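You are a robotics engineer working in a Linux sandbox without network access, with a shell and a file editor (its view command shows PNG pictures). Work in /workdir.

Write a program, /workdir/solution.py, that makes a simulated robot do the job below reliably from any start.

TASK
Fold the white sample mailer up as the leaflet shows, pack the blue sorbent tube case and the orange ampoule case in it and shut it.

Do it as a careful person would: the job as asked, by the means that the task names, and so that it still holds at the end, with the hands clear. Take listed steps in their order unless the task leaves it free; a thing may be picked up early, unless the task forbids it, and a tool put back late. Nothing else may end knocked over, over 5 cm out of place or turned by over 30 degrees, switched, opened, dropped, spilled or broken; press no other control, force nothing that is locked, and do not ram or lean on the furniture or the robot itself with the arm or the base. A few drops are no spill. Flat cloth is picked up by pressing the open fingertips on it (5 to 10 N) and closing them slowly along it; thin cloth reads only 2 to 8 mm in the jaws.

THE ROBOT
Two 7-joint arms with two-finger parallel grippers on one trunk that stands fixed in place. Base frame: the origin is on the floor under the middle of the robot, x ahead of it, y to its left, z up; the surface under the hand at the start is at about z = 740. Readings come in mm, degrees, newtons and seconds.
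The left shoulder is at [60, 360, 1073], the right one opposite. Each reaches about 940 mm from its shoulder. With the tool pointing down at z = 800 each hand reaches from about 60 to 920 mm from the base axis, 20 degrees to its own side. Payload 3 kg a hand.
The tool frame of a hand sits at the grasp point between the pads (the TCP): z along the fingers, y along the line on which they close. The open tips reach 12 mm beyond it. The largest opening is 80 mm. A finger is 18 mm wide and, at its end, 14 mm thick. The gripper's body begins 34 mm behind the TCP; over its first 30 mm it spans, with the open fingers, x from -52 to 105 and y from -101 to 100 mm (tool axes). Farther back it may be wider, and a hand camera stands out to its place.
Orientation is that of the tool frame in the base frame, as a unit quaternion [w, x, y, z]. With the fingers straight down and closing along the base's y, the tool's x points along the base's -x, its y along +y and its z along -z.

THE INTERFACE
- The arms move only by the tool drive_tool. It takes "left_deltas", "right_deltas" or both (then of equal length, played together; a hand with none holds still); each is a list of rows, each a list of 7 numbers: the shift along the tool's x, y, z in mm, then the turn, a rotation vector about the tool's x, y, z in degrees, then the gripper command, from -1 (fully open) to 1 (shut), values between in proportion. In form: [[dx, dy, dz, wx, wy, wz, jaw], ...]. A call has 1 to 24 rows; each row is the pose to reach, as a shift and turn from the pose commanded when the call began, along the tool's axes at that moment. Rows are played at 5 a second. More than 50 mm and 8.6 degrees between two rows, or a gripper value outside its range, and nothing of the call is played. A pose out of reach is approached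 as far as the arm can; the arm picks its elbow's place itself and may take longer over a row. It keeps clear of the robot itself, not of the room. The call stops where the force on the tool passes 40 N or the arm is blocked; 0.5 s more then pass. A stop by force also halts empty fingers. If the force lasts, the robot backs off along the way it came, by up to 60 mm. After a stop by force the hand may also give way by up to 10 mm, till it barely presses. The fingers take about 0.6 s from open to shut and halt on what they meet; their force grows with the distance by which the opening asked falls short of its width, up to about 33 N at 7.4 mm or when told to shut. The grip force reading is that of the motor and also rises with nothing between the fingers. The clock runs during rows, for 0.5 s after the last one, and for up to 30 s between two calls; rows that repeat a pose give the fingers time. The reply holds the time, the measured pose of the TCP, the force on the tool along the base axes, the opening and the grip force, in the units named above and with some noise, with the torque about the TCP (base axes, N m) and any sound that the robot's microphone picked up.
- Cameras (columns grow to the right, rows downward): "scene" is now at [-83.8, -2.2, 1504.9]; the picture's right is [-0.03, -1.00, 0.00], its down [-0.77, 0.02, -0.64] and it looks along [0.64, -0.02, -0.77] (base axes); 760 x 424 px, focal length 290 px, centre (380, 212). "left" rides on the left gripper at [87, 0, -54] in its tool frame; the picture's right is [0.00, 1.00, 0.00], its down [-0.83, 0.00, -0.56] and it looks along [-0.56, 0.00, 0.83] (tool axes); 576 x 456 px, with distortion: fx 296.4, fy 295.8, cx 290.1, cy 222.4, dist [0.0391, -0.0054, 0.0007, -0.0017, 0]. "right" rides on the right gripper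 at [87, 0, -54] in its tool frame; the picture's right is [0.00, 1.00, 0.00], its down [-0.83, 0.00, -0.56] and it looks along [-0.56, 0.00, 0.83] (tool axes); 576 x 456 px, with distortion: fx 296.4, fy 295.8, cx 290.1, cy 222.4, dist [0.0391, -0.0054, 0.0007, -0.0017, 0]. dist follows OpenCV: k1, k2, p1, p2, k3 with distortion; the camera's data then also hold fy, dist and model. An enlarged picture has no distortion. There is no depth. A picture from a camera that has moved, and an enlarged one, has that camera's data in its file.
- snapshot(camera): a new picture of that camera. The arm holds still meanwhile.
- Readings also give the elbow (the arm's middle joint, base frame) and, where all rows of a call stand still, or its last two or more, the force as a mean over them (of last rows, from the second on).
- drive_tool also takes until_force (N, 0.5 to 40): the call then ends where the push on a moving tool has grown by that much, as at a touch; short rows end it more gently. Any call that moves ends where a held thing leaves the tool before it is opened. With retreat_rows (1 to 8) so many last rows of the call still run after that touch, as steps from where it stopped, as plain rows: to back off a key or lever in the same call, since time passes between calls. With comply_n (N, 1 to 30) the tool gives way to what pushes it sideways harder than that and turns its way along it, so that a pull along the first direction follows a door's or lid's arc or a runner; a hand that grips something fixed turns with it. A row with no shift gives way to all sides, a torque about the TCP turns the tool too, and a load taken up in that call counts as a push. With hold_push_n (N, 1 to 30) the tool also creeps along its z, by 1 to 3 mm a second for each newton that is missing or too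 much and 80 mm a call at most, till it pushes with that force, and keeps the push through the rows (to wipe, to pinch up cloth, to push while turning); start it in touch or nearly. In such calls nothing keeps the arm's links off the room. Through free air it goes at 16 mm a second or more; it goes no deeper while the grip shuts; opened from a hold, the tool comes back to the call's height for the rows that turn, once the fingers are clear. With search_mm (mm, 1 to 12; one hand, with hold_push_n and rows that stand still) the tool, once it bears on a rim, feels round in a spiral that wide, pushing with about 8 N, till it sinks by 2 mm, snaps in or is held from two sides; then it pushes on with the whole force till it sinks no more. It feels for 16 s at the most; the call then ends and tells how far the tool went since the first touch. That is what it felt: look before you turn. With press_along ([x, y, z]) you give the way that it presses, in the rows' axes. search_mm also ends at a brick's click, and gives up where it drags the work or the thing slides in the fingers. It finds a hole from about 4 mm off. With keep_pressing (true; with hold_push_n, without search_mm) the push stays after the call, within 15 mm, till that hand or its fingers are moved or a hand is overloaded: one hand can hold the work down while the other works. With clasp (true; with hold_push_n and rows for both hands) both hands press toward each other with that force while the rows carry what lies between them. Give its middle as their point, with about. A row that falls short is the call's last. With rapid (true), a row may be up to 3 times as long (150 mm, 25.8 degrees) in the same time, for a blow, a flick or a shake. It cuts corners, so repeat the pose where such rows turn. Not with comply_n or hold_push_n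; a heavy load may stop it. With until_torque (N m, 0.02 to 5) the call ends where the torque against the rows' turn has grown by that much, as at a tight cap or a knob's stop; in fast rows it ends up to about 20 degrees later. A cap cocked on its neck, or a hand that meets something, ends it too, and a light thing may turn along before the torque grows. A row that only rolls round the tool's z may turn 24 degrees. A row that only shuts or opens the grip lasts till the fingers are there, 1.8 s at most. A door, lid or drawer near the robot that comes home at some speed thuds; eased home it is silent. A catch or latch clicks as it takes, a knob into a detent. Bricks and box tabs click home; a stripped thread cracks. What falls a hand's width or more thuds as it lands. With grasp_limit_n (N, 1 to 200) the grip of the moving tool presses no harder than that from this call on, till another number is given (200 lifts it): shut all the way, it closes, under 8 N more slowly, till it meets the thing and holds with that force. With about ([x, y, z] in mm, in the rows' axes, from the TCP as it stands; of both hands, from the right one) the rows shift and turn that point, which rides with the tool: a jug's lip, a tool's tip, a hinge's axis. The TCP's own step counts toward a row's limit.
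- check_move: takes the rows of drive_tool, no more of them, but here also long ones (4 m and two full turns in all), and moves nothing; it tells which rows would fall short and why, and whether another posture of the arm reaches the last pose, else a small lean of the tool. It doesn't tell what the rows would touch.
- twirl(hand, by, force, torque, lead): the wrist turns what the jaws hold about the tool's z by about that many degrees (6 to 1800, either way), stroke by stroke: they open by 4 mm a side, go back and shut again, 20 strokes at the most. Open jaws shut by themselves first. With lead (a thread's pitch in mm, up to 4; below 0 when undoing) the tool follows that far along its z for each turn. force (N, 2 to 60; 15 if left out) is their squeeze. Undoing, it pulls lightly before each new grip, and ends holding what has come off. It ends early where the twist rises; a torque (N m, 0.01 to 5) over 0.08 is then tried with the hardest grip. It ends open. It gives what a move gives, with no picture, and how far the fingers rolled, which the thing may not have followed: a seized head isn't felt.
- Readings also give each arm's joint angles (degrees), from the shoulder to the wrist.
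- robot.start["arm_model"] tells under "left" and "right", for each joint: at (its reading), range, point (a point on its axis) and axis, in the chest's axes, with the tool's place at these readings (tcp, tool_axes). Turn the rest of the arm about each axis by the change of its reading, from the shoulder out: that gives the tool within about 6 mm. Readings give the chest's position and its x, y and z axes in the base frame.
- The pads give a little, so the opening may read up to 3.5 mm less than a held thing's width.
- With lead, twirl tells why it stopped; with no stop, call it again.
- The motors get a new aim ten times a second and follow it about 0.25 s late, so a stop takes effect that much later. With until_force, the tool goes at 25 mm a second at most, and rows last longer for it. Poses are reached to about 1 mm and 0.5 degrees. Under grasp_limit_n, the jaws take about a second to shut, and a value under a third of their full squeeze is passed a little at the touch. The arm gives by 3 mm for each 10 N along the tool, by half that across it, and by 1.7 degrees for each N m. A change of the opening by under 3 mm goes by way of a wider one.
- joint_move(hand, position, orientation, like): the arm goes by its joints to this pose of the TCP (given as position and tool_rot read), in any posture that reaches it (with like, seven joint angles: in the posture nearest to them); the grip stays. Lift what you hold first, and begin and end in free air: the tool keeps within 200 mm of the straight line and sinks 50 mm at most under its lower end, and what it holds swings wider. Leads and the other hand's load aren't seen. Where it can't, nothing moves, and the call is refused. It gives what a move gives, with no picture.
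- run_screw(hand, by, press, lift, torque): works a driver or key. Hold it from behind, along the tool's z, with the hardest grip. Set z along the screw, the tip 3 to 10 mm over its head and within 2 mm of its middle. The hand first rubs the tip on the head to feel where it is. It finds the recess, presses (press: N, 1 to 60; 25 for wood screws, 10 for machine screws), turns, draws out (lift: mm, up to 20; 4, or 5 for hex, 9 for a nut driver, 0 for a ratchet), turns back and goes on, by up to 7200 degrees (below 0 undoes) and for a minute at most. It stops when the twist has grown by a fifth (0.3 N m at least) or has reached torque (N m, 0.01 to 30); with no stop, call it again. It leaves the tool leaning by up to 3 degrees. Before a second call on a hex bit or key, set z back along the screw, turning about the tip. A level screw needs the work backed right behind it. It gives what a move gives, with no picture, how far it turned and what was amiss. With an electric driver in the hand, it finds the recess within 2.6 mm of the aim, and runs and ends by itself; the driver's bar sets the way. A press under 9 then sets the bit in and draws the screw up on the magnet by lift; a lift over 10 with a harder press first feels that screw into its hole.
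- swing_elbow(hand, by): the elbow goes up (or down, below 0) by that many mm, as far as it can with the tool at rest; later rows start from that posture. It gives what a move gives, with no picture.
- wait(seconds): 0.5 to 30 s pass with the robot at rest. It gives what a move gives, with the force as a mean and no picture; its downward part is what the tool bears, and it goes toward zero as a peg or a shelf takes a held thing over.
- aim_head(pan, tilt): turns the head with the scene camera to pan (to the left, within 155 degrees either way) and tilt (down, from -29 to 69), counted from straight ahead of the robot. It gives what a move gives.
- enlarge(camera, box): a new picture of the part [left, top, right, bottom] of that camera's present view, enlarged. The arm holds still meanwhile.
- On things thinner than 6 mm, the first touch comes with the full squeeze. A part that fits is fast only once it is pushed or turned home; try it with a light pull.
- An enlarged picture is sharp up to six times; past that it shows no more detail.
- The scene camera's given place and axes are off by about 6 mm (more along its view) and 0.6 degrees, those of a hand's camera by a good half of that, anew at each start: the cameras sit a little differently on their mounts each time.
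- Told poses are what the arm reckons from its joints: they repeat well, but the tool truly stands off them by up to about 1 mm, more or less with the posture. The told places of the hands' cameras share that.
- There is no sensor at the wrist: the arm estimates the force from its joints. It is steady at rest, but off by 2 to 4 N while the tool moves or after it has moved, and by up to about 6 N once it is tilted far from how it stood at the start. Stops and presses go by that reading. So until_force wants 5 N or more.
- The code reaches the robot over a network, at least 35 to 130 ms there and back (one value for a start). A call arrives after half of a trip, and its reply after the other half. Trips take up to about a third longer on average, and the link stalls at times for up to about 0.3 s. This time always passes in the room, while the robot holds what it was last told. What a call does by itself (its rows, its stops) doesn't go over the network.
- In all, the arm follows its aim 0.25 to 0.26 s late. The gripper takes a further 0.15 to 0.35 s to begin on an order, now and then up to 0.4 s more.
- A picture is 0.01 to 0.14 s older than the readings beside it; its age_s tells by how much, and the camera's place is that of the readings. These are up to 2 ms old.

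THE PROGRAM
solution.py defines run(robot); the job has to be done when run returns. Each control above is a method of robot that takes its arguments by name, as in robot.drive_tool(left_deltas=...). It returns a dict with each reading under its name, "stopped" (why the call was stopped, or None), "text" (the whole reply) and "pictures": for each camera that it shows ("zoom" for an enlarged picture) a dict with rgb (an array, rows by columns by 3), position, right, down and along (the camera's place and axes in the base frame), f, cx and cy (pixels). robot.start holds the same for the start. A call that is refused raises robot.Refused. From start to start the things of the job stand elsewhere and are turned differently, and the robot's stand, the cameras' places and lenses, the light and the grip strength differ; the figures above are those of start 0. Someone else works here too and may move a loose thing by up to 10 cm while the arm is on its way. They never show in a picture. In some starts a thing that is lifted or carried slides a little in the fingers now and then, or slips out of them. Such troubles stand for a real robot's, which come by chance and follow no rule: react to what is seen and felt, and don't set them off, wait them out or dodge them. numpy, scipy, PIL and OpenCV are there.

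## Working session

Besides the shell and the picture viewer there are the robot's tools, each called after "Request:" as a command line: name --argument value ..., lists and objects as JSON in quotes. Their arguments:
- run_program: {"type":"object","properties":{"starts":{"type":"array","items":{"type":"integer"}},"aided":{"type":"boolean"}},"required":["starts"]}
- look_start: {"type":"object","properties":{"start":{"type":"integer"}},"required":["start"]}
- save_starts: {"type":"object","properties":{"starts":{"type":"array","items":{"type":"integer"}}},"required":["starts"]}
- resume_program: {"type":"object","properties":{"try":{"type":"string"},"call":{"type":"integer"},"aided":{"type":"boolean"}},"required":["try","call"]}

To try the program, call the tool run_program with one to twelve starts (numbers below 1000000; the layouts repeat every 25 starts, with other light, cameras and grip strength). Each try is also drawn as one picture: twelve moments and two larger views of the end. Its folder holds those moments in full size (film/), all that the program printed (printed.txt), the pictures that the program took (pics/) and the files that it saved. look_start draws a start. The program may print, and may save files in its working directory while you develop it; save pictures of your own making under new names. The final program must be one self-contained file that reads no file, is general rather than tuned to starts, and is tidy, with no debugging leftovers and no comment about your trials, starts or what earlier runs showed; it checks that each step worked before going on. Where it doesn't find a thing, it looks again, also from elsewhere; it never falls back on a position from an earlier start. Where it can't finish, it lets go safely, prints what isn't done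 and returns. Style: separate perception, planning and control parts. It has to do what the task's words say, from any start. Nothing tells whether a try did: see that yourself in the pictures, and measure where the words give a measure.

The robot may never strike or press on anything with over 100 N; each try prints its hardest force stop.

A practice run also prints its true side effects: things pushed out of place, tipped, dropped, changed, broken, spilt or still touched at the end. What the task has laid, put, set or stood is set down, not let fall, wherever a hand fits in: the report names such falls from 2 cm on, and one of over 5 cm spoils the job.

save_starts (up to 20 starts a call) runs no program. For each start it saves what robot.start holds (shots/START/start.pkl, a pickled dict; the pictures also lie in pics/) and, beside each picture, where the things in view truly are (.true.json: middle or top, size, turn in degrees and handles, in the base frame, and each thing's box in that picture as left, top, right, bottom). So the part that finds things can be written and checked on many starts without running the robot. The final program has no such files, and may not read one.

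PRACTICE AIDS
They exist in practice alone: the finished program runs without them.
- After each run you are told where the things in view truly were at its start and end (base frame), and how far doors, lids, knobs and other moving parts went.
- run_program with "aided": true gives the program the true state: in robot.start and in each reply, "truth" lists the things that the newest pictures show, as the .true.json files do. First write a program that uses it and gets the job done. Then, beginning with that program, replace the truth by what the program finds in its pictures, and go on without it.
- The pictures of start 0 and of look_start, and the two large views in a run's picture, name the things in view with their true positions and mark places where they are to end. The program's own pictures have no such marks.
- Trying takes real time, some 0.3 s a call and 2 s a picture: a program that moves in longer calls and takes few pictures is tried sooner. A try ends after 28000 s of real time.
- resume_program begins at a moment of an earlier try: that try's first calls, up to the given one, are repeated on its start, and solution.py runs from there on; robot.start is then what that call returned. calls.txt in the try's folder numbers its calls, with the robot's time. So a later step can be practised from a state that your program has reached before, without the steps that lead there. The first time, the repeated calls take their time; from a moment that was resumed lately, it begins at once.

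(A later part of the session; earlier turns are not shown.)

```bash
cd /workdir && wc -l src/*.py && cat mk.sh && cat src/a_base.py src/b_model.py
```

```text
  120 src/a_base.py
   57 src/b_eyes.py
   63 src/b_model.py
  148 src/b_see.py
   48 src/b_table.py
  127 src/c_hands.py
  444 src/d_moves.py
  128 src/e_plan.py
   33 src/f_steps.py
   89 src/g_job.py
    7 src/x_dev.py
   32 src/x_e1.py
   17 src/x_e2.py
   56 src/x_lib.py
 1369 total
#!/bin/bash
cd /workdir/src; cat a_base.py b_model.py b_see.py b_table.py b_eyes.py c_hands.py d_moves.py e_plan.py f_steps.py g_job.py ${2-x_lib.py} ${1:-x_dev.py} > ../solution.py; python3 -c "import ast;ast.parse(open('/workdir/solution.py').read())"
import re
from functools import cached_property

import numpy as np
import cv2
from scipy import ndimage
from scipy.optimize import least_squares
from scipy.spatial.transform import Rotation

HANDS = ('left', 'right')
SIDE = {'left': -1, 'right': 1}
X, Y, Z = np.eye(3)
DOWN = np.diag([-1.0, 1.0, -1.0])
TABLE = 740.0
SHOULDER = {'left': np.array([60.0, 360.0, 1073.0]), 'right': np.array([60.0, -360.0, 1073.0])}
HAND_LENGTH = 207.0
TIP = 8.9


class Trouble(Exception):
    """A step could not be done."""


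def vec(*parts):
    return np.array(parts, float)


def sind(angle):
    return np.sin(np.radians(angle))


def cosd(angle):
    return np.cos(np.radians(angle))


def wrap(angle, middle=0.0):
    return (angle - middle + 180.0) % 360.0 - 180.0 + middle


def turn(axis, angle):
    return cv2.Rodrigues(np.asarray(axis, float) * np.radians(angle))[0]


def unit(vectors):
    return vectors / np.linalg.norm(vectors, axis=-1, keepdims=True)


def other(hand):
    return 'left' if hand == 'right' else 'right'


def attitude(heading, lean=0.0, roll=0.0):
    """Fingers down, camera toward `heading`; lean tips the wrist toward the camera, roll toward +y."""
    return turn(Z, heading - 180.0) @ DOWN @ turn(Y, -lean) @ turn(X, roll)


def sided(hand, heading, lean=0.0, roll=0.0):
    """An attitude given for the right hand, mirrored for the left."""
    return attitude(heading, lean, roll) if hand == 'right' else attitude(180 - heading, lean, -roll)


class Frame:
    """A frame that lies on the table: origin (x, y, z), turned by yaw."""

    def __init__(self, x, y, yaw, z=TABLE):
        self.o, self.yaw, self.R = vec(x, y, z), float(yaw), turn(Z, yaw)

    def world(self, p):
        return self.o + np.asarray(p, float) @ self.R.T

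    def local(self, p):
        return (np.asarray(p, float) - self.o) @ self.R

    def moved(self, u=0.0, v=0.0, z=0.0, yaw=0.0):
        o = self.world((u, v, z))
        return Frame(o[0], o[1], self.yaw + yaw, o[2])

    def toward(self, goal, part):
        o = self.o + (goal.o - self.o) * part
        return Frame(o[0], o[1], self.yaw + wrap(goal.yaw - self.yaw) * part, o[2])

    def place(self):
        return vec(*self.o[:2], self.yaw)

    def pose(self, point, R, gap, spot=(0.0, 0.0, 12.0)):
        """The pose that brings `spot` of the tool to `point`, with attitude R in this frame."""
        R = self.R @ R
        return Pose(self.world(point) - R @ np.asarray(spot, float), R, gap)


class Pose:
    """Where a hand is: TCP, orientation and finger gap."""

    def __init__(self, p, R, gap):
        self.p, self.R, self.gap = np.asarray(p, float), R, float(gap)

    def shifted(self, by):
        return Pose(self.p + by, self.R, self.gap)

    def raised_to(self, height):
        return self.shifted(Z * max(0.0, height - self.p[2]))

    def backed(self, distance):
        return self.shifted(-distance * self.R[:, 2])

    def swung(self, pivot, axis, angle):
        R = turn(axis, angle)
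        return Pose(pivot + R @ (self.p - pivot), R @ self.R, self.gap)

    def opened(self, gap):
        return Pose(self.p, self.R, gap)

    def points(self):
        """Corners of the fingers, the gripper's body, its camera and the wrist."""
        half = self.gap / 2
        corners = [(9, half, 12), (9, half + 14, 12), (10, half + 26, -20), (20, 0, -34), (20, 50, -34), (20, 102, -34),
                   (20, 102, -145), (35, 35, -160)]
        points = [(x * i, y * k, z) for x, y, z in corners for i in (-1, 1) for k in (-1, 1)]
        points += [(x, y, z) for x, z in ((-52, -44), (-52, -83), (112, -49), (112, -82)) for y in (-16, 16)]
        return self.p + np.array(points) @ self.R.T


# ---------------------------------------------------------------- the mailer
# Its frame: origin under the middle of the floor panel, u along the front wall, v toward the lid.

CARD = 2.8


def oblong(u0, u1, v0, v1):
    return [(u0, v0), (u1, v0), (u1, v1), (u0, v1)]


def cut_pattern():
    """For each panel: the panel it hangs on, a point of its crease, the way it points and its outline."""
    ear = [(90, 110.5), (115, 109), (139.5, 95), (139.5, 61), (135.5, 57), (90, 57)]
    wing = [(82.3, 115), (100, 122), (118, 137), (132, 159), (132, 193), (82.3, 210)]
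    inner = [(159.2, -51.7), (216, -48.5), (216, 48.5), (159.2, 51.7)]
    tuck = [(77.5, 217.7), (77.5, 250), (71, 263), (56, 269.5)]
    panels = {'floor': (None, (0, 0), (1, 0), oblong(-93.2, 93.2, -54, 54)),
              'front': ('floor', (0, -54), (0, -1), oblong(-90, 90, -112.5, -54)),
              'back': ('floor', (0, 54), (0, 1), oblong(-90, 90, 54, 113)),
              'lid': ('back', (0, 113), (0, 1), oblong(-82.3, 82.3, 113, 217.7)),
              'tuck': ('lid', (0, 217.7), (0, 1), tuck + [(-u, v) for u, v in tuck[::-1]])}
    for hand, side in SIDE.items():
        for name, parent, u, outline, way in (
                ('front ear', 'front', 90, ear, -1), ('back ear', 'back', 90, ear, 1), ('wing', 'lid', 82.3, wing, 1),
                ('outer', 'floor', 93.2, oblong(93.2, 152.3, -55.5, 55.5), 1),
                ('top', f'{hand} outer', 152.3, oblong(152.3, 159.2, -51.7, 51.7), 1),
                ('inner', f'{hand} top', 159.2, inner, 1)):
            panels[f'{hand} {name}'] = (parent, (side * u, 0), (side, 0), np.array(outline) * (side, way))
    return panels


PANELS = cut_pattern()


class Shape:
    """The mailer with some of its creases bent; angles in degrees, by the panels' names."""

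    def __init__(self, angles=None):
        self.angles = dict(angles or {})
        self.corners, self.normal, placed, rims = {}, {}, {None: (np.eye(3), np.zeros(3))}, []
        for name, (parent, crease, way, outline) in PANELS.items():
            (R, t), crease = placed[parent], vec(*crease, CARD / 2)
            bend = turn(np.cross(vec(*way, 0), Z), self.angles.get(name, 0.0))
            R, t = placed[name] = R @ bend, t + R @ (crease - bend @ crease)
            flat = np.c_[outline, np.full(len(outline), CARD / 2)]
            self.corners[name], self.normal[name] = flat @ R.T + t, R[:, 2]
            for a, b in zip(flat, np.roll(flat, -1, 0)):
                count, along = int(np.linalg.norm(b - a) / 5.0) + 1, unit(b - a)
                outward = np.cross(along, Z) * np.sign(np.cross(along, Z) @ (a - flat.mean(0)))
                rims += [(R @ (a + (b - a) * (k + 0.5) / count) + t, R @ outward, R[:, 2]) for k in range(count)]
        self.rim, self.rim_outward, self.rim_normal = np.array(rims).transpose(1, 0, 2)

    def bent(self, angles):
        return Shape({**self.angles, **angles})

    @cached_property
    def steady(self):
        """Which points of the rim keep their place when the springy creases give a little."""
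        locked = ('outer', 'top', 'inner', 'front') if 'right outer' in self.angles else ()
        sprung = self.bent({name: angle + 6 for name, angle in self.angles.items() if not name.endswith(locked)})
        return np.linalg.norm(sprung.rim - self.rim, axis=1) < 1.0
```

```bash
cd /workdir && cat src/b_see.py src/b_table.py src/b_eyes.py
```

```text
# ---------------------------------------------------------------- perception

def sample(image, pixels):
    return ndimage.map_coordinates(image, np.moveaxis(pixels[..., ::-1], -1, 0), order=1)


def lattice(*lines):
    return np.stack(np.meshgrid(*lines, indexing='ij'), -1).reshape(-1, len(lines)).astype(float)


class Camera:
    """What is learnt about a camera: how it sits on its mount (mm, degrees) and how it shows card and table."""

    def __init__(self):
        self.offset, self.card, self.table = np.zeros(6), None, None

    def learn_colours(self, colours):
        colours = colours[colours.min(1) > 0]
        hue = np.log(colours[:, 2] / colours[:, 0])
        bright = colours[:, 0] >= np.percentile(colours[:, 0], 88)
        self.card = np.median(colours[bright], 0)
        self.table = np.median(colours[hue > np.median(hue[bright]) + 0.15], 0)


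class View:
    """An undistorted picture, sorted into table and card by its hue."""

    def __init__(self, picture, camera):
        self.picture, self.camera = picture, camera
        self.rgb = cv2.GaussianBlur(np.asarray(picture['rgb'], np.float32), (0, 0), 0.9) + 4.0
        if camera.card is None:
            spots = self.pixels(lattice(range(480, 900, 6), range(-450, 50, 6), [TABLE]))
            camera.learn_colours(np.stack([sample(self.rgb[..., k], spots) for k in range(3)], -1))
        red, green, blue = np.moveaxis(self.rgb / camera.card, -1, 0)
        table_red, _, table_blue = camera.table / camera.card
        self.hue = np.log(blue / red) / np.log(table_blue / table_red)
        self.tint = (blue - red) / (table_blue - table_red)
        self.table = np.float32((self.hue > 0.5) & (self.hue < 1.9) & (blue > 0.35 * table_blue) & (red < 1.7 * table_red))
        self.card = np.float32((np.abs(self.hue) < 0.5) & (red > 0.22))
        self.bare = np.maximum(self.table, (self.hue > 0.25) & (self.hue < 1.0) & (blue > 0.9 * table_blue))
        self.colour = {'blue': (blue > 1.9 * red) & (blue > 1.55 * green), 'orange': (red > 2.3 * blue) & (red > 1.4 * green)}

    def stance(self, offset=None):
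        offset = self.camera.offset if offset is None else offset
        axes = np.array([self.picture[name] for name in ('right', 'down', 'along')], float).T
        return self.picture['position'] + axes @ offset[:3], axes @ turn(offset[3:], 1.0)

    def pixels(self, points, offset=None):
        eye, axes = self.stance(offset)
        seen = (points - eye) @ axes
        return seen[..., :2] / np.maximum(seen[..., 2:], 1.0) * self.picture['f'] + (self.picture['cx'], self.picture['cy'])

    def ground(self, pixels, height):
        eye, axes = self.stance()
        rays = np.c_[(pixels - vec(self.picture['cx'], self.picture['cy'])) / self.picture['f'], np.ones(len(pixels))] @ axes.T
        return eye + rays * ((height - eye[2]) / rays[:, 2:])

    def region(self, *solids):
        """The part of the picture that some convex solids take up."""
        mask = np.zeros(self.hue.shape, np.uint8)
        for corners in solids:
            cv2.fillConvexPoly(mask, cv2.convexHull(np.int32(self.pixels(corners) * 16)), 1, shift=4)
        return np.float32(mask)

    def cover(self, shape, box):
        return self.region(*[box.world(np.vstack([corners + face * shape.normal[name] for face in (-CARD / 2, CARD / 2)]))
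                             for name, corners in shape.corners.items()])

    def outline(self, shape, box, steady=True):
        """Points on the mailer's silhouette, with their outward normals in the picture."""
        chosen = shape.steady | (not steady)
        rim, thick = shape.rim[chosen], shape.rim_normal[chosen] * CARD / 2
        at, cover = self.pixels(box.world(rim)), self.cover(shape, box)
        along = self.pixels(box.world(rim + np.cross(shape.rim_outward[chosen], thick))) - at
        across = unit(along[:, ::-1] * (1, -1))
        thick = thick * np.sign(np.sum((self.pixels(box.world(rim + thick)) - at) * across, 1, keepdims=True))
        points, normals = np.vstack([rim + thick, rim - thick]), np.vstack([across, -across])
        at = self.pixels(box.world(points))
        free = sum(sample(cover, at + normals * step) for step in (2.5, 5, 8)) < 0.3
        free &= sample(cover, at - normals * 4) > 0.9
        return points[free], normals[free]

    def edges(self, shape, box, span):
        """Where the steady ones are met as a step from card to table, at most `span` pixels from where expected."""
        points, normals = self.outline(shape, box)
        at, steps = self.pixels(box.world(points)), np.arange(-span, span + 0.1, 0.5)

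        def profile(image, ahead):
            return sample(image, at[:, None] + normals[:, None] * (steps + ahead)[:, None])
        rise = np.maximum(np.maximum(profile(self.tint, 1), 0) - np.maximum(profile(self.tint, -1), 0), 0)
        rise *= (profile(self.hue, -3.5) < 0.5) & (profile(self.table, 4) > 0.5)
        weight = rise ** 2 * (np.abs(steps - steps[rise.argmax(1), None]) <= 1.5)
        found = rise.max(1) > 0.2
        shift = (weight @ steps)[found] / weight.sum(1)[found]
        return points[found], normals[found], at[found] + normals[found] * shift[:, None]

    def agreement(self, shape, box):
        """The shares of the steady outline that are seen in place, and that have bare table inside them."""
        points, normals = self.outline(shape, box)
        holes = sample(self.table, self.pixels(box.world(points)) - 4 * normals) > 0.5
        return len(self.edges(shape, box, 1.0)[0]) / max(1, len(points)), holes.sum() / max(1, len(points))


def search_mailer(view, shape, guess, shift, swing):
    """The place within `shift` mm and `swing` degrees of a guess at which card and table match the picture best."""
    rim, normals = view.outline(shape, guess, steady=False)
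    eye, axes = view.stance()
    outward = unit(normals @ axes[:, :2].T) @ guess.R
    points = np.vstack([rim[::3] + outward[::3] * depth for depth in (-20, -6, 6, 14)])
    weights = np.repeat([1, 1, -1, -1], len(rim[::3]))
    image = cv2.GaussianBlur(view.card - view.table, (0, 0), 2.0)
    for step, angle in ((12.0, 5.0), (4.0, 1.5), (1.0, 0.5)):
        line = np.arange(-np.ceil(shift / step), np.ceil(shift / step) + 1) * step
        places, best = guess.o + lattice(line, line, [0.0]), []
        for yaw in guess.yaw + np.arange(-np.ceil(swing / angle), np.ceil(swing / angle) + 1) * angle:
            scores = sample(image, view.pixels(places[:, None] + points @ turn(Z, yaw).T)) @ weights
            best.append((scores.max(), *places[scores.argmax(), :2], yaw))
        guess, shift, swing = Frame(*max(best)[1:]), step, angle
    return guess


def fit_mailer(view, shape, box):
    """Draws a near guess onto the edges in the picture."""
    for span in (6.0, 3.0, 2.0):
        points, normals, met = view.edges(shape, box, span)

        def misses(change):
            return np.r_[np.sum((view.pixels(box.moved(*change[:2], 0, change[2]).world(points)) - met) * normals, 1),
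                         change * (0.2, 0.2, 0.4)]
        change = least_squares(misses, np.zeros(3), loss='cauchy', f_scale=0.7).x
        box = box.moved(*change[:2], 0, change[2])
    return box


def fit_cameras(views, places):
    """Where the flat blank lies, and how the scene camera (first view) and the hand's sit on their mounts."""
    matches = [view.edges(Shape(), place, 2.0) for view, place in zip(views, places)]
    spread = np.r_[[6.0] * 3, [0.6] * 3, [3.5] * 3, [0.35] * 3]

    def misses(guess):
        place, offsets = Frame(*guess[:3]), [guess[3:9]] + [guess[9:]] * (len(views) - 1)
        return np.concatenate([np.sum((view.pixels(place.world(points), offset) - met) * normals, 1)
                               for view, (points, normals, met), offset in zip(views, matches, offsets)]
                              + [guess[3:] / spread])
    guess = least_squares(misses, np.r_[places[-1].place(), np.zeros(12)], loss='soft_l1', f_scale=1.0).x
    return Frame(*guess[:3]), guess[3:9], guess[9:]


class Bench:
    """A map of the table: how far each spot is from the tray, from taller things and inside the table's edge."""
    CELL, CORNER = 5.0, vec(150, -950)

    def __init__(self):
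        x, y = np.mgrid[:220, :330] * self.CELL + self.CORNER[:, None, None]
        self.spots = np.stack([x, y, np.full_like(x, TABLE)], -1)
        self.things = np.zeros(x.shape, bool)
        self.top, self.maps = None, {}

    def update(self, view, shape, box, cases):
        pixels = view.pixels(self.spots)
        bare = ndimage.binary_opening(sample(view.bare, pixels) > 0.5, iterations=2)
        covered = sample(ndimage.maximum_filter(view.cover(shape, box), 11), pixels) > 0.5
        if self.top is None:
            self.top = self._table_top(bare)
        self.things = np.where(covered, self.things, ~bare & ndimage.binary_erosion(self.top, iterations=8))
        self.measure(cases)

    @staticmethod
    def _table_top(bare):
        rows, columns = bare[bare.sum(1) > 80], bare[:, bare.sum(0) > 30]
        front, right, left = (int(np.median(part.argmax(1))) for part in (columns.T, rows, rows[:, ::-1]))
        top = np.zeros_like(bare)
        top[front:, right:top.shape[1] - left] = True
        return top

    def measure(self, cases):
        things = ndimage.binary_opening(self.things, iterations=2)
        tray = np.zeros_like(things)
        for case in cases:
            tray |= np.linalg.norm(self.spots - case.o, axis=-1) < 125
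        self.maps = {'tray': self._depth(~(things & tray)), 'tall': self._depth(~(things & ~tray)),
                     'edge': self._depth(self.top) - 15.0}

    def _depth(self, region):
        region = region.copy()
        region[0, 0] = False
        return self.CELL * (ndimage.distance_transform_edt(region) - ndimage.distance_transform_edt(~region))

    def room(self, kind, points, places):
        """The least room that points of the mailer's frame have, for each of its places (x, y, yaw)."""
        turned = np.exp(1j * np.radians(places[..., 2:])) * (points[:, 0] + 1j * points[:, 1])
        cells = [np.clip(np.rint((places[..., k, None] + part - self.CORNER[k]) / self.CELL), 0, size - 1).astype(int)
                 for k, (part, size) in enumerate(zip((turned.real, turned.imag), self.top.shape))]
        return self.maps[kind][cells[0], cells[1]].min(-1)


CASES = {'blue': (112.0, 46.0), 'orange': (90.0, 44.0)}
CASE_HEIGHT = 16.0


class Eyes:
    """Takes the pictures and reads the places of the things from them."""

    def __init__(self, robot, hands):
        self.robot, self.hands = robot, hands
        self.offsets = {camera: np.zeros(6) for camera in ('scene', *HANDS)}
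        robot.aim_head(pan=-8, tilt=48)
        self.whole = View(robot.snapshot(camera='scene')['pictures']['scene'], self.offsets['scene'])

    def enlarge(self, camera, box):
        return View(self.robot.enlarge(camera=camera, box=[int(side) for side in box])['pictures']['zoom'],
                    self.offsets[camera])

    def zoom(self, points):
        pixels, last = self.whole.pixels(np.asarray(points, float)), np.array(self.whole.red.shape[::-1]) - 1
        return self.enlarge('scene', [*np.clip(pixels.min(0), 0, last), *np.clip(pixels.max(0) + 1, 0, last)])

    def overview(self):
        return self.zoom([(x, y, TABLE) for x in (280, 1100) for y in (-680, 420)])

    def close_up(self, shape, box):
        corners = box.world(np.vstack(list(shape.corners.values())))
        return self.zoom(np.vstack([corners + margin for margin in ((40, 40, 0), (-40, -40, 0))]))

    def find_blank(self):
        return search_mailer(self.overview(), Shape(), Frame(620, -200, 0), 260, 180)

    def calibrate(self, box):
        """Finds how the cameras sit on their mounts, from the right hand's views round the flat blank."""
        flat, views, middle = Shape(), [], box.world((0, 50, 0))
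        for heading in (150, 235, 320):
            place = middle + vec(60 * cosd(heading), 60 * sind(heading), 250)
            self.hands.travel('right', Pose(place, attitude(heading, -12), 80), 950)
            self.hands.wait(0.5)
            views.append(self.enlarge('right', [0, 0, 576, 456]))
        self.hands.rest()
        scene = self.close_up(flat, box)
        for _ in range(2):
            box = fit_mailer(scene, flat, search_mailer(scene, flat, box, 16, 6))
            box, self.offsets['scene'][:], self.offsets['right'][:] = fit_cameras(scene, views, box)
        return box

    def mailer(self, shape, box):
        self.view = self.close_up(shape, box)
        return fit_mailer(self.view, shape, search_mailer(self.view, shape, box, 16, 6))

    def case(self, colour, view):
        raise NotImplementedError

    def shows(self, step, box):
        raise NotImplementedError
```

```bash
cd /workdir && cat src/c_hands.py src/e_plan.py src/f_steps.py src/g_job.py src/x_lib.py src/x_dev.py
```

```text
# ---------------------------------------------------------------- control: the arms

REST = {'left': Pose((430, 330, 1040), DOWN, 80), 'right': Pose((430, -480, 1040), DOWN, 80)}
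ELBOW_UP = [0, -25, 0, 150, 0, 55, 0]


def between(start, end, step, swing):
    """Rows on the straight way from one pose to another."""
    spin = Rotation.from_matrix(start.R.T @ end.R).as_rotvec()
    count = int(max(1, np.ceil(np.linalg.norm(end.p - start.p) / step),
                    np.ceil(np.degrees(np.linalg.norm(spin)) / swing)))
    return [Pose(start.p + (end.p - start.p) * k / count,
                 start.R @ Rotation.from_rotvec(spin * k / count).as_matrix(), end.gap)
            for k in range(1, count + 1)]


def wrist_angles(hand, pose):
    """Heading, lean and roll, with the heading counted within the range of the wrist."""
    heading, lean, roll = Rotation.from_matrix(pose.R @ DOWN).as_euler('ZYX', degrees=True)
    reach = pose.p - HAND_LENGTH * pose.R[:, 2] - SHOULDER[hand]
    middle = 180.0 + np.degrees(np.arctan2(reach[1], reach[0])) + 45.0 * SIDE[hand]
    return vec(wrap(heading + 180.0, middle), -lean, -roll)


def route(hand, start, goal, height):
    """Up to `height`, across and down to `goal`, turning the way that the wrist allows."""
    high, over = start.raised_to(height), goal.raised_to(height)
    first, last = wrist_angles(hand, high), wrist_angles(hand, over)
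    knots = [(high.p, first), (over.p, last)]
    if np.linalg.norm(over.p - high.p) > 200:
        knots[1:1] = [(high.p + (over.p - high.p) * part, (first + (last - first) * spin) * X)
                      for part, spin in ((0.2, 0.1), (0.8, 0.9))]
    across = []
    for (p0, a0), (p1, a1) in zip(knots, knots[1:]):
        count = int(max(1, np.ceil(np.linalg.norm(p1 - p0) / 45.0), np.ceil(np.linalg.norm(a1 - a0) / 7.5)))
        across += [Pose(p0 + (p1 - p0) * k / count, attitude(*(a0 + (a1 - a0) * k / count)), goal.gap)
                   for k in range(1, count + 1)]
    return [high, *across, goal]


class Hands:
    """Drives the arms through lists of poses and keeps track of what was commanded."""

    def __init__(self, robot):
        self.robot, self.reply, self.clicks = robot, robot.start, 0
        self.at = {hand: self.measured(hand) for hand in HANDS}

    def measured(self, hand):
        w, x, y, z = self.reply[hand + '_tool_rot']
        return Pose(self.reply[hand + '_position'], Rotation.from_quat([x, y, z, w]).as_matrix(),
                    min(80.0, self.reply[hand + '_finger_gap']))

    def lag(self, hand):
        """How far something holds the hand back from where it was sent."""
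        return self.at[hand].p - self.measured(hand).p

    def _note(self, reply):
        self.reply = reply
        self.clicks += sum(line.count('click') for line in reply['text'].splitlines() if 'heard' in line)

    def _play(self, paths, **options):
        """One call of drive_tool; returns why it ended early, if it did."""
        deltas = {}
        for hand, rows in paths.items():
            start = self.at[hand]
            deltas[hand + '_deltas'] = [
                [float(value) for value in (*(start.R.T @ (row.p - start.p)),
                                            *Rotation.from_matrix(start.R.T @ row.R).as_rotvec(degrees=True),
                                            np.clip(1.0 - row.gap / 40.0, -1.0, 1.0))] for row in rows]
        self._note(self.robot.drive_tool(**deltas, **options))
        why = self.reply['stopped']
        self.at.update({hand: rows[-1] for hand, rows in paths.items()})
        for hand in HANDS:
            short = f'{hand} hand out of reach' in self.reply['text']
            if short or (why and (hand in paths or 'passed its limit' in why)):
                self.at[hand] = self.measured(hand).opened(self.at[hand].gap)
                why = why or 'out of reach'
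        return why

    def _rows(self, hand, poses, step=45.0, swing=8.0):
        return [row for start, end in zip([self.at[hand], *poses], poses) for row in between(start, end, step, swing)]

    def move(self, hand, *poses, step=45.0, swing=8.0, carrying=False, **options):
        """Card that leaves the fingers is no reason to stop, unless it was being carried."""
        rows = self._rows(hand, poses, step, swing)
        while rows:
            part, rows = rows[:24], rows[24:]
            why = self._play({hand: part}, **options)
            slipped = re.search(r'row (\d+).*held thing left', why or '')
            if slipped and not carrying:
                rows = self._rows(hand, part[int(slipped.group(1)):] + rows, step, swing)
            elif why:
                raise Trouble(f'the {hand} arm was stopped: {why}')

    def lower(self, hand, pose):
        """A descent that should touch nothing."""
        self.move(hand, pose, step=15, until_force=14)

    def lift(self, hand, height):
        self.move(hand, self.at[hand].shifted(Z * height), step=min(15, height / 3))

    def grip(self, hand, gap):
        self.move(hand, *[self.at[hand].opened(gap)] * 4)

    def expect(self, hand, least, most, what):
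        if not least < self.measured(hand).gap < most:
            raise Trouble(f'{what} is not in the fingers')

    def expect_click(self, before):
        if self.clicks == before:
            raise Trouble('the tabs did not click home')

    def wait(self, seconds):
        self._note(self.robot.wait(seconds=seconds))

    def travel(self, hand, goal, height):
        self.move(hand, *route(hand, self.at[hand], goal, height))

    def rest(self):
        for hand in sorted(HANDS, key=lambda hand: -self.at[hand].p[2]):
            if np.linalg.norm(self.at[hand].p - REST[hand].p) > 5:
                self.travel(hand, REST[hand], 1010)
            if abs(self.reply[hand + '_joint angles'][2]) > 12:
                self._note(self.robot.joint_move(hand=hand, position=REST[hand].p.tolist(), orientation=[0, 0, 1, 0],
                                                 like=ELBOW_UP))


# ---------------------------------------------------------------- planning

ORIGIN = Frame(0, 0, 0)
TRAY_HEIGHT = 23.0
SHIFT_COST = 1.5


class Rehearsal(Hands):
    """Notes the poses that a step goes through, and moves nothing."""

    def __init__(self):
        self.at, self.poses, self.clicks = dict(REST), {hand: [] for hand in HANDS}, 0

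    def move(self, hand, *poses, **pace):
        self.poses[hand] += poses
        self.at[hand] = poses[-1]

    def travel(self, hand, goal, height):
        self.move(hand, goal.raised_to(height), goal)

    def lag(self, hand):
        return np.full(3, np.nan)

    def expect(self, hand, least, most, what):
        pass

    def expect_click(self, before):
        pass

    def wait(self, seconds):
        pass


def excess(amount, scale):
    """A cost that is nothing within a limit, 1 at `scale` beyond it, and steep from there."""
    return (np.maximum(amount, 0.0) / scale) ** 3


def strain(hand, poses, places):
    """How near an arm comes to its full stretch or its wrist's stop, for each place of the poses' frame."""
    rows = np.array([np.r_[pose.p - HAND_LENGTH * pose.R[:, 2], pose.R.T.ravel()] for pose in poses])
    rows = rows[np.unique(np.rint(rows / ([25] * 3 + [0.3] * 9)), axis=0, return_index=True)[1]]
    wrist, x, y, z = rows.reshape(-1, 4, 3).transpose(1, 0, 2)
    shoulder = (complex(*SHOULDER[hand][:2]) - places[..., 0] - 1j * places[..., 1]) * np.exp(-1j * np.radians(places[..., 2]))
    wrist = wrist - np.stack([shoulder.real, shoulder.imag, np.full(shoulder.shape, SHOULDER[hand][2])], -1)[..., None, :]
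    forearm = unit(unit(wrist * (1, 1, 0)) - 0.6 * Z)
    across = forearm - z * np.sum(forearm * z, -1, keepdims=True)
    span = np.linalg.norm(wrist - 88.0 * unit(across), axis=-1)
    twist = wrap(SIDE[hand] * np.degrees(np.arctan2(np.sum(across * y, -1), -np.sum(across * x, -1))) + 45.0)
    twist *= np.linalg.norm(across, axis=-1) > 0.5
    return excess(span.max(-1) - 680.0, 14.0) + excess(np.abs(twist).max(-1) - 130.0, 15.0)


def thinned(points, spacing=12.0):
    return points[np.unique(np.rint(points[:, :2] / spacing), axis=0, return_index=True)[1]]


class Demand:
    """The room that the mailer and the hands at work on it need, in the mailer's frame."""

    def __init__(self, shape, poses=None):
        self.poses = {hand: rows for hand, rows in (poses or {}).items() if rows}
        card = np.vstack([shape.rim[::3], *shape.corners.values()])
        hands = [pose.points() - ORIGIN.o for rows in self.poses.values() for pose in rows]
        points = np.vstack([card, *hands])
        self.flat, self.low = thinned(card[card[:, 2] < 2 * CARD], 30.0), thinned(points[points[:, 2] < TRAY_HEIGHT])
        self.high = points[cv2.convexHull(np.float32(points[:, :2]), returnPoints=False).ravel()]
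        self.high = np.vstack([self.high, (self.high + np.roll(self.high, 1, 0)) / 2])
        self.borne = thinned(np.vstack([shape.corners['floor'], points[points[:, 2] < -3.0]]))

    def cost(self, bench, places):
        return (excess(25.0 - bench.room('tray', self.low, places), 14.0)
                + excess(40.0 - bench.room('tall', self.high, places), 20.0)
                + excess(20.0 - bench.room('edge', self.borne, places), 14.0)
                + excess(-20.0 - bench.room('edge', self.flat, places), 70.0)
                + sum(strain(hand, poses, places) for hand, poses in self.poses.items()))


class Planner:
    """Chooses where on the table each step is done, and how the mailer gets there."""

    def __init__(self, steps, bench):
        self.steps, self.bench, self.demands, self.costs = steps, bench, [], None
        for step in steps:
            rehearsal = Rehearsal()
            step.act(rehearsal, ORIGIN, lambda box: box)
            self.demands.append(Demand(step.before, rehearsal.poses))
        self.places = lattice(np.arange(500, 781, 20), np.arange(-360, 21, 20), np.arange(-230, -49, 10))

    def cost(self, index, places):
        off = places - self.steps[index].station
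        off[:, 2] = wrap(off[:, 2])
        cost = np.sum((off / (120.0, 160.0, 25.0)) ** 2, 1)
        near = cost < 8.0
        cost[near] += self.demands[index].cost(self.bench, places[near])
        return np.where(near, cost, 1e3)

    def station(self, index, box):
        """The best place for a step, with the later ones in mind, and how much worse the present place is."""
        if self.costs is None:
            self.costs = [self.cost(k, self.places) for k in range(len(self.steps))]
        ahead = np.zeros(len(self.places) + 1)
        for k in range(len(self.steps) - 1, index - 1, -1):
            total = np.r_[self.costs[k], self.cost(k, box.place()[None])] + ahead
            ahead = np.minimum(total, total.min() + self.steps[k].shift_cost)
        best = total[:-1].argmin()
        return Frame(*self.places[best]), total[-1] - total[best]

    def first_leg(self, step, box, goal):
        """The grip and the end of a straight shift: to the goal, or to a place from which the way is better."""
        start, end, demand = box.place(), goal.place(), Demand(step.before)
        end[2] = wrap(end[2], start[2])
        sideways = np.arange(-120, 121, 30)
        stops = np.vstack([start + (end - start) * part + lattice(sideways, sideways, [-15, 0, 15]) for part in (0.1, 0.5, 0.9)])

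        def legs(a, b):
            way = a[..., None, :] + (b - a)[..., None, :] * np.linspace(0, 1, 12)[:, None]
            strains = np.array([strain(grip.hand, [grip.pose(ORIGIN), grip.pose(ORIGIN, 150)], way).max(-1)
                                for grip in step.grips])
            length = np.linalg.norm((b - a) * (1, 1, 3), axis=-1)
            return demand.cost(self.bench, way[..., 1:, :]).max(-1) + strains.min(0) + length / 300.0, strains.argmin(0)
        (direct, grip), (first, grips), (second, _) = legs(start, end), legs(start, stops), legs(stops, end)
        best = np.argmin(first + second)
        if direct <= first[best] + second[best] + 1.0:
            return step.grips[grip], Frame(*end)
        return step.grips[grips[best]], Frame(*stops[best])


# ---------------------------------------------------------------- the job

class Step:
    """A piece of the work: its moves, the creases it leaves bent, and the place that suits the arms best."""

    def __init__(self, name, act, result, station, grips, shift_cost=SHIFT_COST):
        self.name, self.act, self.result, self.grips, self.shift_cost = name, act, result, grips, shift_cost
        self.station, self.before, self.after = vec(*station), None, None


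def list_steps():
    sideways, facing, nearer = (620, -160, -197), (600, -200, -90), (590, -130, -90)
    slots = [SlotGrip(hand, side, way) for hand in HANDS[::-1] for side in (-1, 1) for way in (-1, 1)]
    front, flank = [FrontGrip(hand, -30.0, 0.0) for hand in HANDS], [FlankGrip()]
    steps = [Step('front wall', raise_front, {'front': FRONT}, sideways, slots),
             Step('back wall', raise_back, {'back': BACK}, sideways, front, 5.0)]
    for hand in HANDS:
        steps += [Step(f'{hand} ears', held(fold_ears, hand), {f'{hand} front ear': 88, f'{hand} back ear': 88}, facing, front)]
    for hand in HANDS[::-1]:
        walls = {f'{hand} {part}': 90 for part in ('outer', 'top', 'inner')}
        steps += [Step(f'{hand} side wall', held(fold_side, hand), walls, facing, front)]
    steps += [Step('left wing', held(fold_wing, 'left'), {'left wing': 99}, facing, flank),
              Step('right wing', flank_held(fold_wing), {'right wing': 99}, facing, flank),
              Step('tuck flap', flank_held(fold_tuck), {'lid': -69, 'tuck': 68}, facing, flank),
              Step('packing', stow, {}, nearer, flank),
              Step('lid', shut_lid, {'lid': 92, 'tuck': 90}, nearer, flank, 10.0)]
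    shape = Shape()
    for step in steps:
        step.before, step.after = shape, shape.bent(step.result)
        shape = step.after
    return steps


def grasp_pose(case, width):
    """The left hand on a case; far out it leans toward its shoulder by as much as the reach needs."""
    toward = unit((SHOULDER['left'] - case.o) * (1, 1, 0))
    heading = wrap(2 * case.yaw, 300.0) / 2
    upright = Pose(case.o + Z * 17.5, attitude(heading), width + 22)
    for lean in range(0, 31):
        across = upright.R[:, 1] * (toward @ upright.R[:, 1])
        axis = np.cross(Z, unit(across + 2 * (toward - across)))
        pose = upright.swung(case.o + Z * 7, axis, lean)
        if strain('left', [pose], np.zeros((1, 3)))[0] < 12:
            break
    return pose.shifted(Z * (case.o[2] + (5.5 if lean == 0 else 0.5) - pose.points()[:, 2].min()) * (lean > 0))


class Job:
    def __init__(self, robot, hands, eyes):
        self.hands, self.eyes = hands, eyes
        self.steps, self.bench = list_steps(), Bench()
        self.planner = Planner(self.steps, self.bench)
        self.shape, self.box, self.cases = Shape(), None, {}

    def look(self, box=None):
        self.box = self.eyes.mailer(self.shape, box or self.box)
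        return self.box

    def survey(self):
        view = self.eyes.overview()
        self.cases = {colour: self.eyes.case(colour, view) for colour in CASES}
        self.bench.update(view, self.shape, self.box, self.cases.values())
        self.planner.costs = None

    def place_mailer(self, index):
        step = self.steps[index]
        for _ in range(6):
            goal, worse = self.planner.station(index, self.box)
            if worse <= step.shift_cost:
                return
            grip, end = self.planner.first_leg(step, self.box, goal)
            self.note('shift', grip.hand, self.box.place(), end.place(), worse)
            shift_mailer(self.hands, self.box, self.look, grip, end)
            self.hands.rest()
            self.look(end)

    def withdraw(self):
        for hand in HANDS:
            if self.hands.at[hand].p[2] < 1000:
                self.hands.grip(hand, max(30.0, self.hands.at[hand].gap))
                self.hands.lift(hand, 40)

    def pack(self):
        level = CARD
        for colour, (length, width) in CASES.items():
            pose = grasp_pose(self.eyes.case(colour, self.eyes.overview()), width)
            self.hands.travel('left', pose.shifted(Z * 40), 900)
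            self.hands.lower('left', pose)
            self.hands.grip('left', 0)
            self.hands.expect('left', width - 6, width + 4, 'the case')
            self.hands.lift('left', 30)
            stow(self.hands, self.box, self.look, level, width)
            self.hands.rest()
            level += CASE_HEIGHT

    def do(self, index):
        step = self.steps[index]
        for _ in range(3):
            try:
                self.place_mailer(index)
                if step.act is stow:
                    self.pack()
                else:
                    step.act(self.hands, self.box, self.look)
                self.hands.rest()
                self.box = self.eyes.check(step, self.box)
                self.shape = step.after
                return
            except Trouble as trouble:
                print(f'{step.name}: {trouble}'[:150])
                self.withdraw()
                self.hands.rest()
                self.look()
        raise Trouble(f'the {step.name} is not done')

    def run(self):
        self.box = self.eyes.calibrate(self.eyes.find_blank())
        self.survey()
        for index in range(len(self.steps)):
            self.do(index)
import pickle,time
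np.set_printoptions(precision=1, suppress=True, linewidth=200)
SH={'front wall':'front','back wall':'back','lid':'lid','tuck flap':'tuck'}
for _h in HANDS: SH.update({f'{_h} {a}':f'{_h} {b}' for a,b in(('front ear','front ear'),('back ear','back ear'),('outer wall','outer'),('wall top','top'),('inner wall','inner'),('lid wing','wing'))})
short=lambda n:n[0].upper() if ' ' not in n else ''.join(w[0] for w in n.split())
def truth_frame(T,box):
    m=T.get('white sample mailer'); yaws=[m['yaw']] if m else []; P=[(0,0,*m['centre'][:2])] if m else []; y0=yaws[0] if m else box.yaw
    for k,a,p in(('front wall',180,(0,-54)),('back wall',0,(0,54)),('right outer wall',90,(93.2,0)),('left outer wall',-90,(-93.2,0)),('right wall top',90,(152.3,0)),('left wall top',-90,(-152.3,0)),('right inner wall',90,(159.2,0)),('left inner wall',-90,(-159.2,0)),('lid',0,(0,113)),('tuck flap',0,(0,217.7))):
        if k in T:
            yaws.append(wrap(np.degrees(np.arctan2(T[k]['axis'][1],T[k]['axis'][0]))+a,y0))
            if T[k]['pivot'][2]<744: P.append((*p,*T[k]['pivot'][:2]))
    if not P: return None
    P=np.array(P); f=lambda x:np.r_[(Frame(*x).world(np.c_[P[:,:2],P[:,0]*0])[:,:2]-P[:,2:]).ravel(),3*(x[2]-np.mean(yaws))]
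    return Frame(*least_squares(f,[*P[0,2:],y0]).x)
class Spy:
    def __init__(s,robot): s.r=robot; s.start=robot.start; s.n=0; s.log=[]; s.Refused=robot.Refused; s.t=0; s.T={}; s.known={}; s.tag=''; s.fmax=0; s.shots=[]; s.lines=[]
    def say(s,t,loud=False):
        s.lines.append(f'[{s.n}] {t}')
        if loud: print(s.lines[-1])
    def __getattr__(s,name):
        def call(**kw):
            r=getattr(s.r,name)(**kw); s.n+=1; s.t=r.get('t',s.t)
            if name in('drive_tool','wait','joint_move'):
                s.log.append({k:v for k,v in r.items() if k not in('truth','pictures')}|{'n':s.n,'tag':s.tag})
                s.fmax=max(s.fmax,*[np.linalg.norm(r[h+'_force']) for h in HANDS])
                for l in r['text'].split('\n'):
                    if l and not l.startswith(('t:','left_','right_','chest','head','left joints allow','right joints allow','stops so')): s.say('> '+l[:110],False)
            if name in('enlarge','snapshot'):
                s.T={t['name'].replace('white sample mailer ',''):t for t in (r.get('truth') or [])}
                s.known.update({v:s.T[k]['now'] for k,v in SH.items() if k in s.T})
                s.shots.append(dict(n=s.n,tag=s.tag,camera=kw['camera'],truth=s.T,known=dict(s.known),reply=s.log[-1] if s.log else None,pic={k:v for k,v in list(r['pictures'].values())[0].items() if k!='rgb'}))
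            return r
        return call
class DevEyes(Eyes):
    def mailer(s,shape,box):
        s.view=s.close_up(shape,box); R=s.robot; T=truth_frame(R.T,box) or box
        R.shots[-1].update(angles=shape.angles,guess=box.place(),true=T.place(),offset=s.offsets['scene'].copy())
        e=np.r_[box.local(T.o)[:2],wrap(T.yaw-box.yaw)]
        if np.abs(e).max()>2.5: R.say(f"drift {e} {R.tag}")
        return T
    def calibrate(s,box):
        box=super().calibrate(box); T=truth_frame(s.robot.T,box); s.robot.say(f'cal {T.local(box.o)[:2]} {wrap(T.yaw-box.yaw):.1f}'); return T
    def case(s,colour,view):
        t=[v for k,v in s.robot.T.items() if k.startswith(colour)][0]
        return Frame(*t['centre'][:2],t['yaw'],t['foot_top_z'][0])
    def check(s,step,box):
        R=s.robot; R.tag=step.name+' check'; box=s.mailer(step.after,box); K=R.known; seen=[SH.get(t) for t in R.T]
        ok=all(abs(K.get(k,0)-v)<16 for k,v in step.result.items() if k in seen)
        R.say(f't={R.t:.0f} {step.name} {"ok" if ok else "FAIL"} F{R.fmax:.0f} '+' '.join(f'{short(k)}={v:.0f}' for k,v in K.items() if k in seen and(abs(v-step.before.angles.get(k,0))>2 or k in step.result)),not ok); R.fmax=0
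        R.tag=step.name
        if not ok: raise Trouble('not seen done')
        return box
class DevJob(Job):
    def note(s,*a): s.eyes.robot.say(' '.join(str(np.round(x)) if not isinstance(x,str) else x for x in a))
    def do(s,index):
        s.eyes.robot.tag=s.steps[index].name; super().do(index)
def run(robot):
    R=Spy(robot); H=Hands(R); t=time.time()
    try:
        R.say('go'); H.rest(); E=DevEyes(R,H); J=DevJob(R,H,E); J.run()
    except Trouble as e: print('TROUBLE',e)
    finally: pickle.dump(dict(log=R.log,shots=R.shots),open('log.pkl','wb')); open('notes.txt','w').write('\n'.join(R.lines)+'\n')
    print('real',round(time.time()-t))
```

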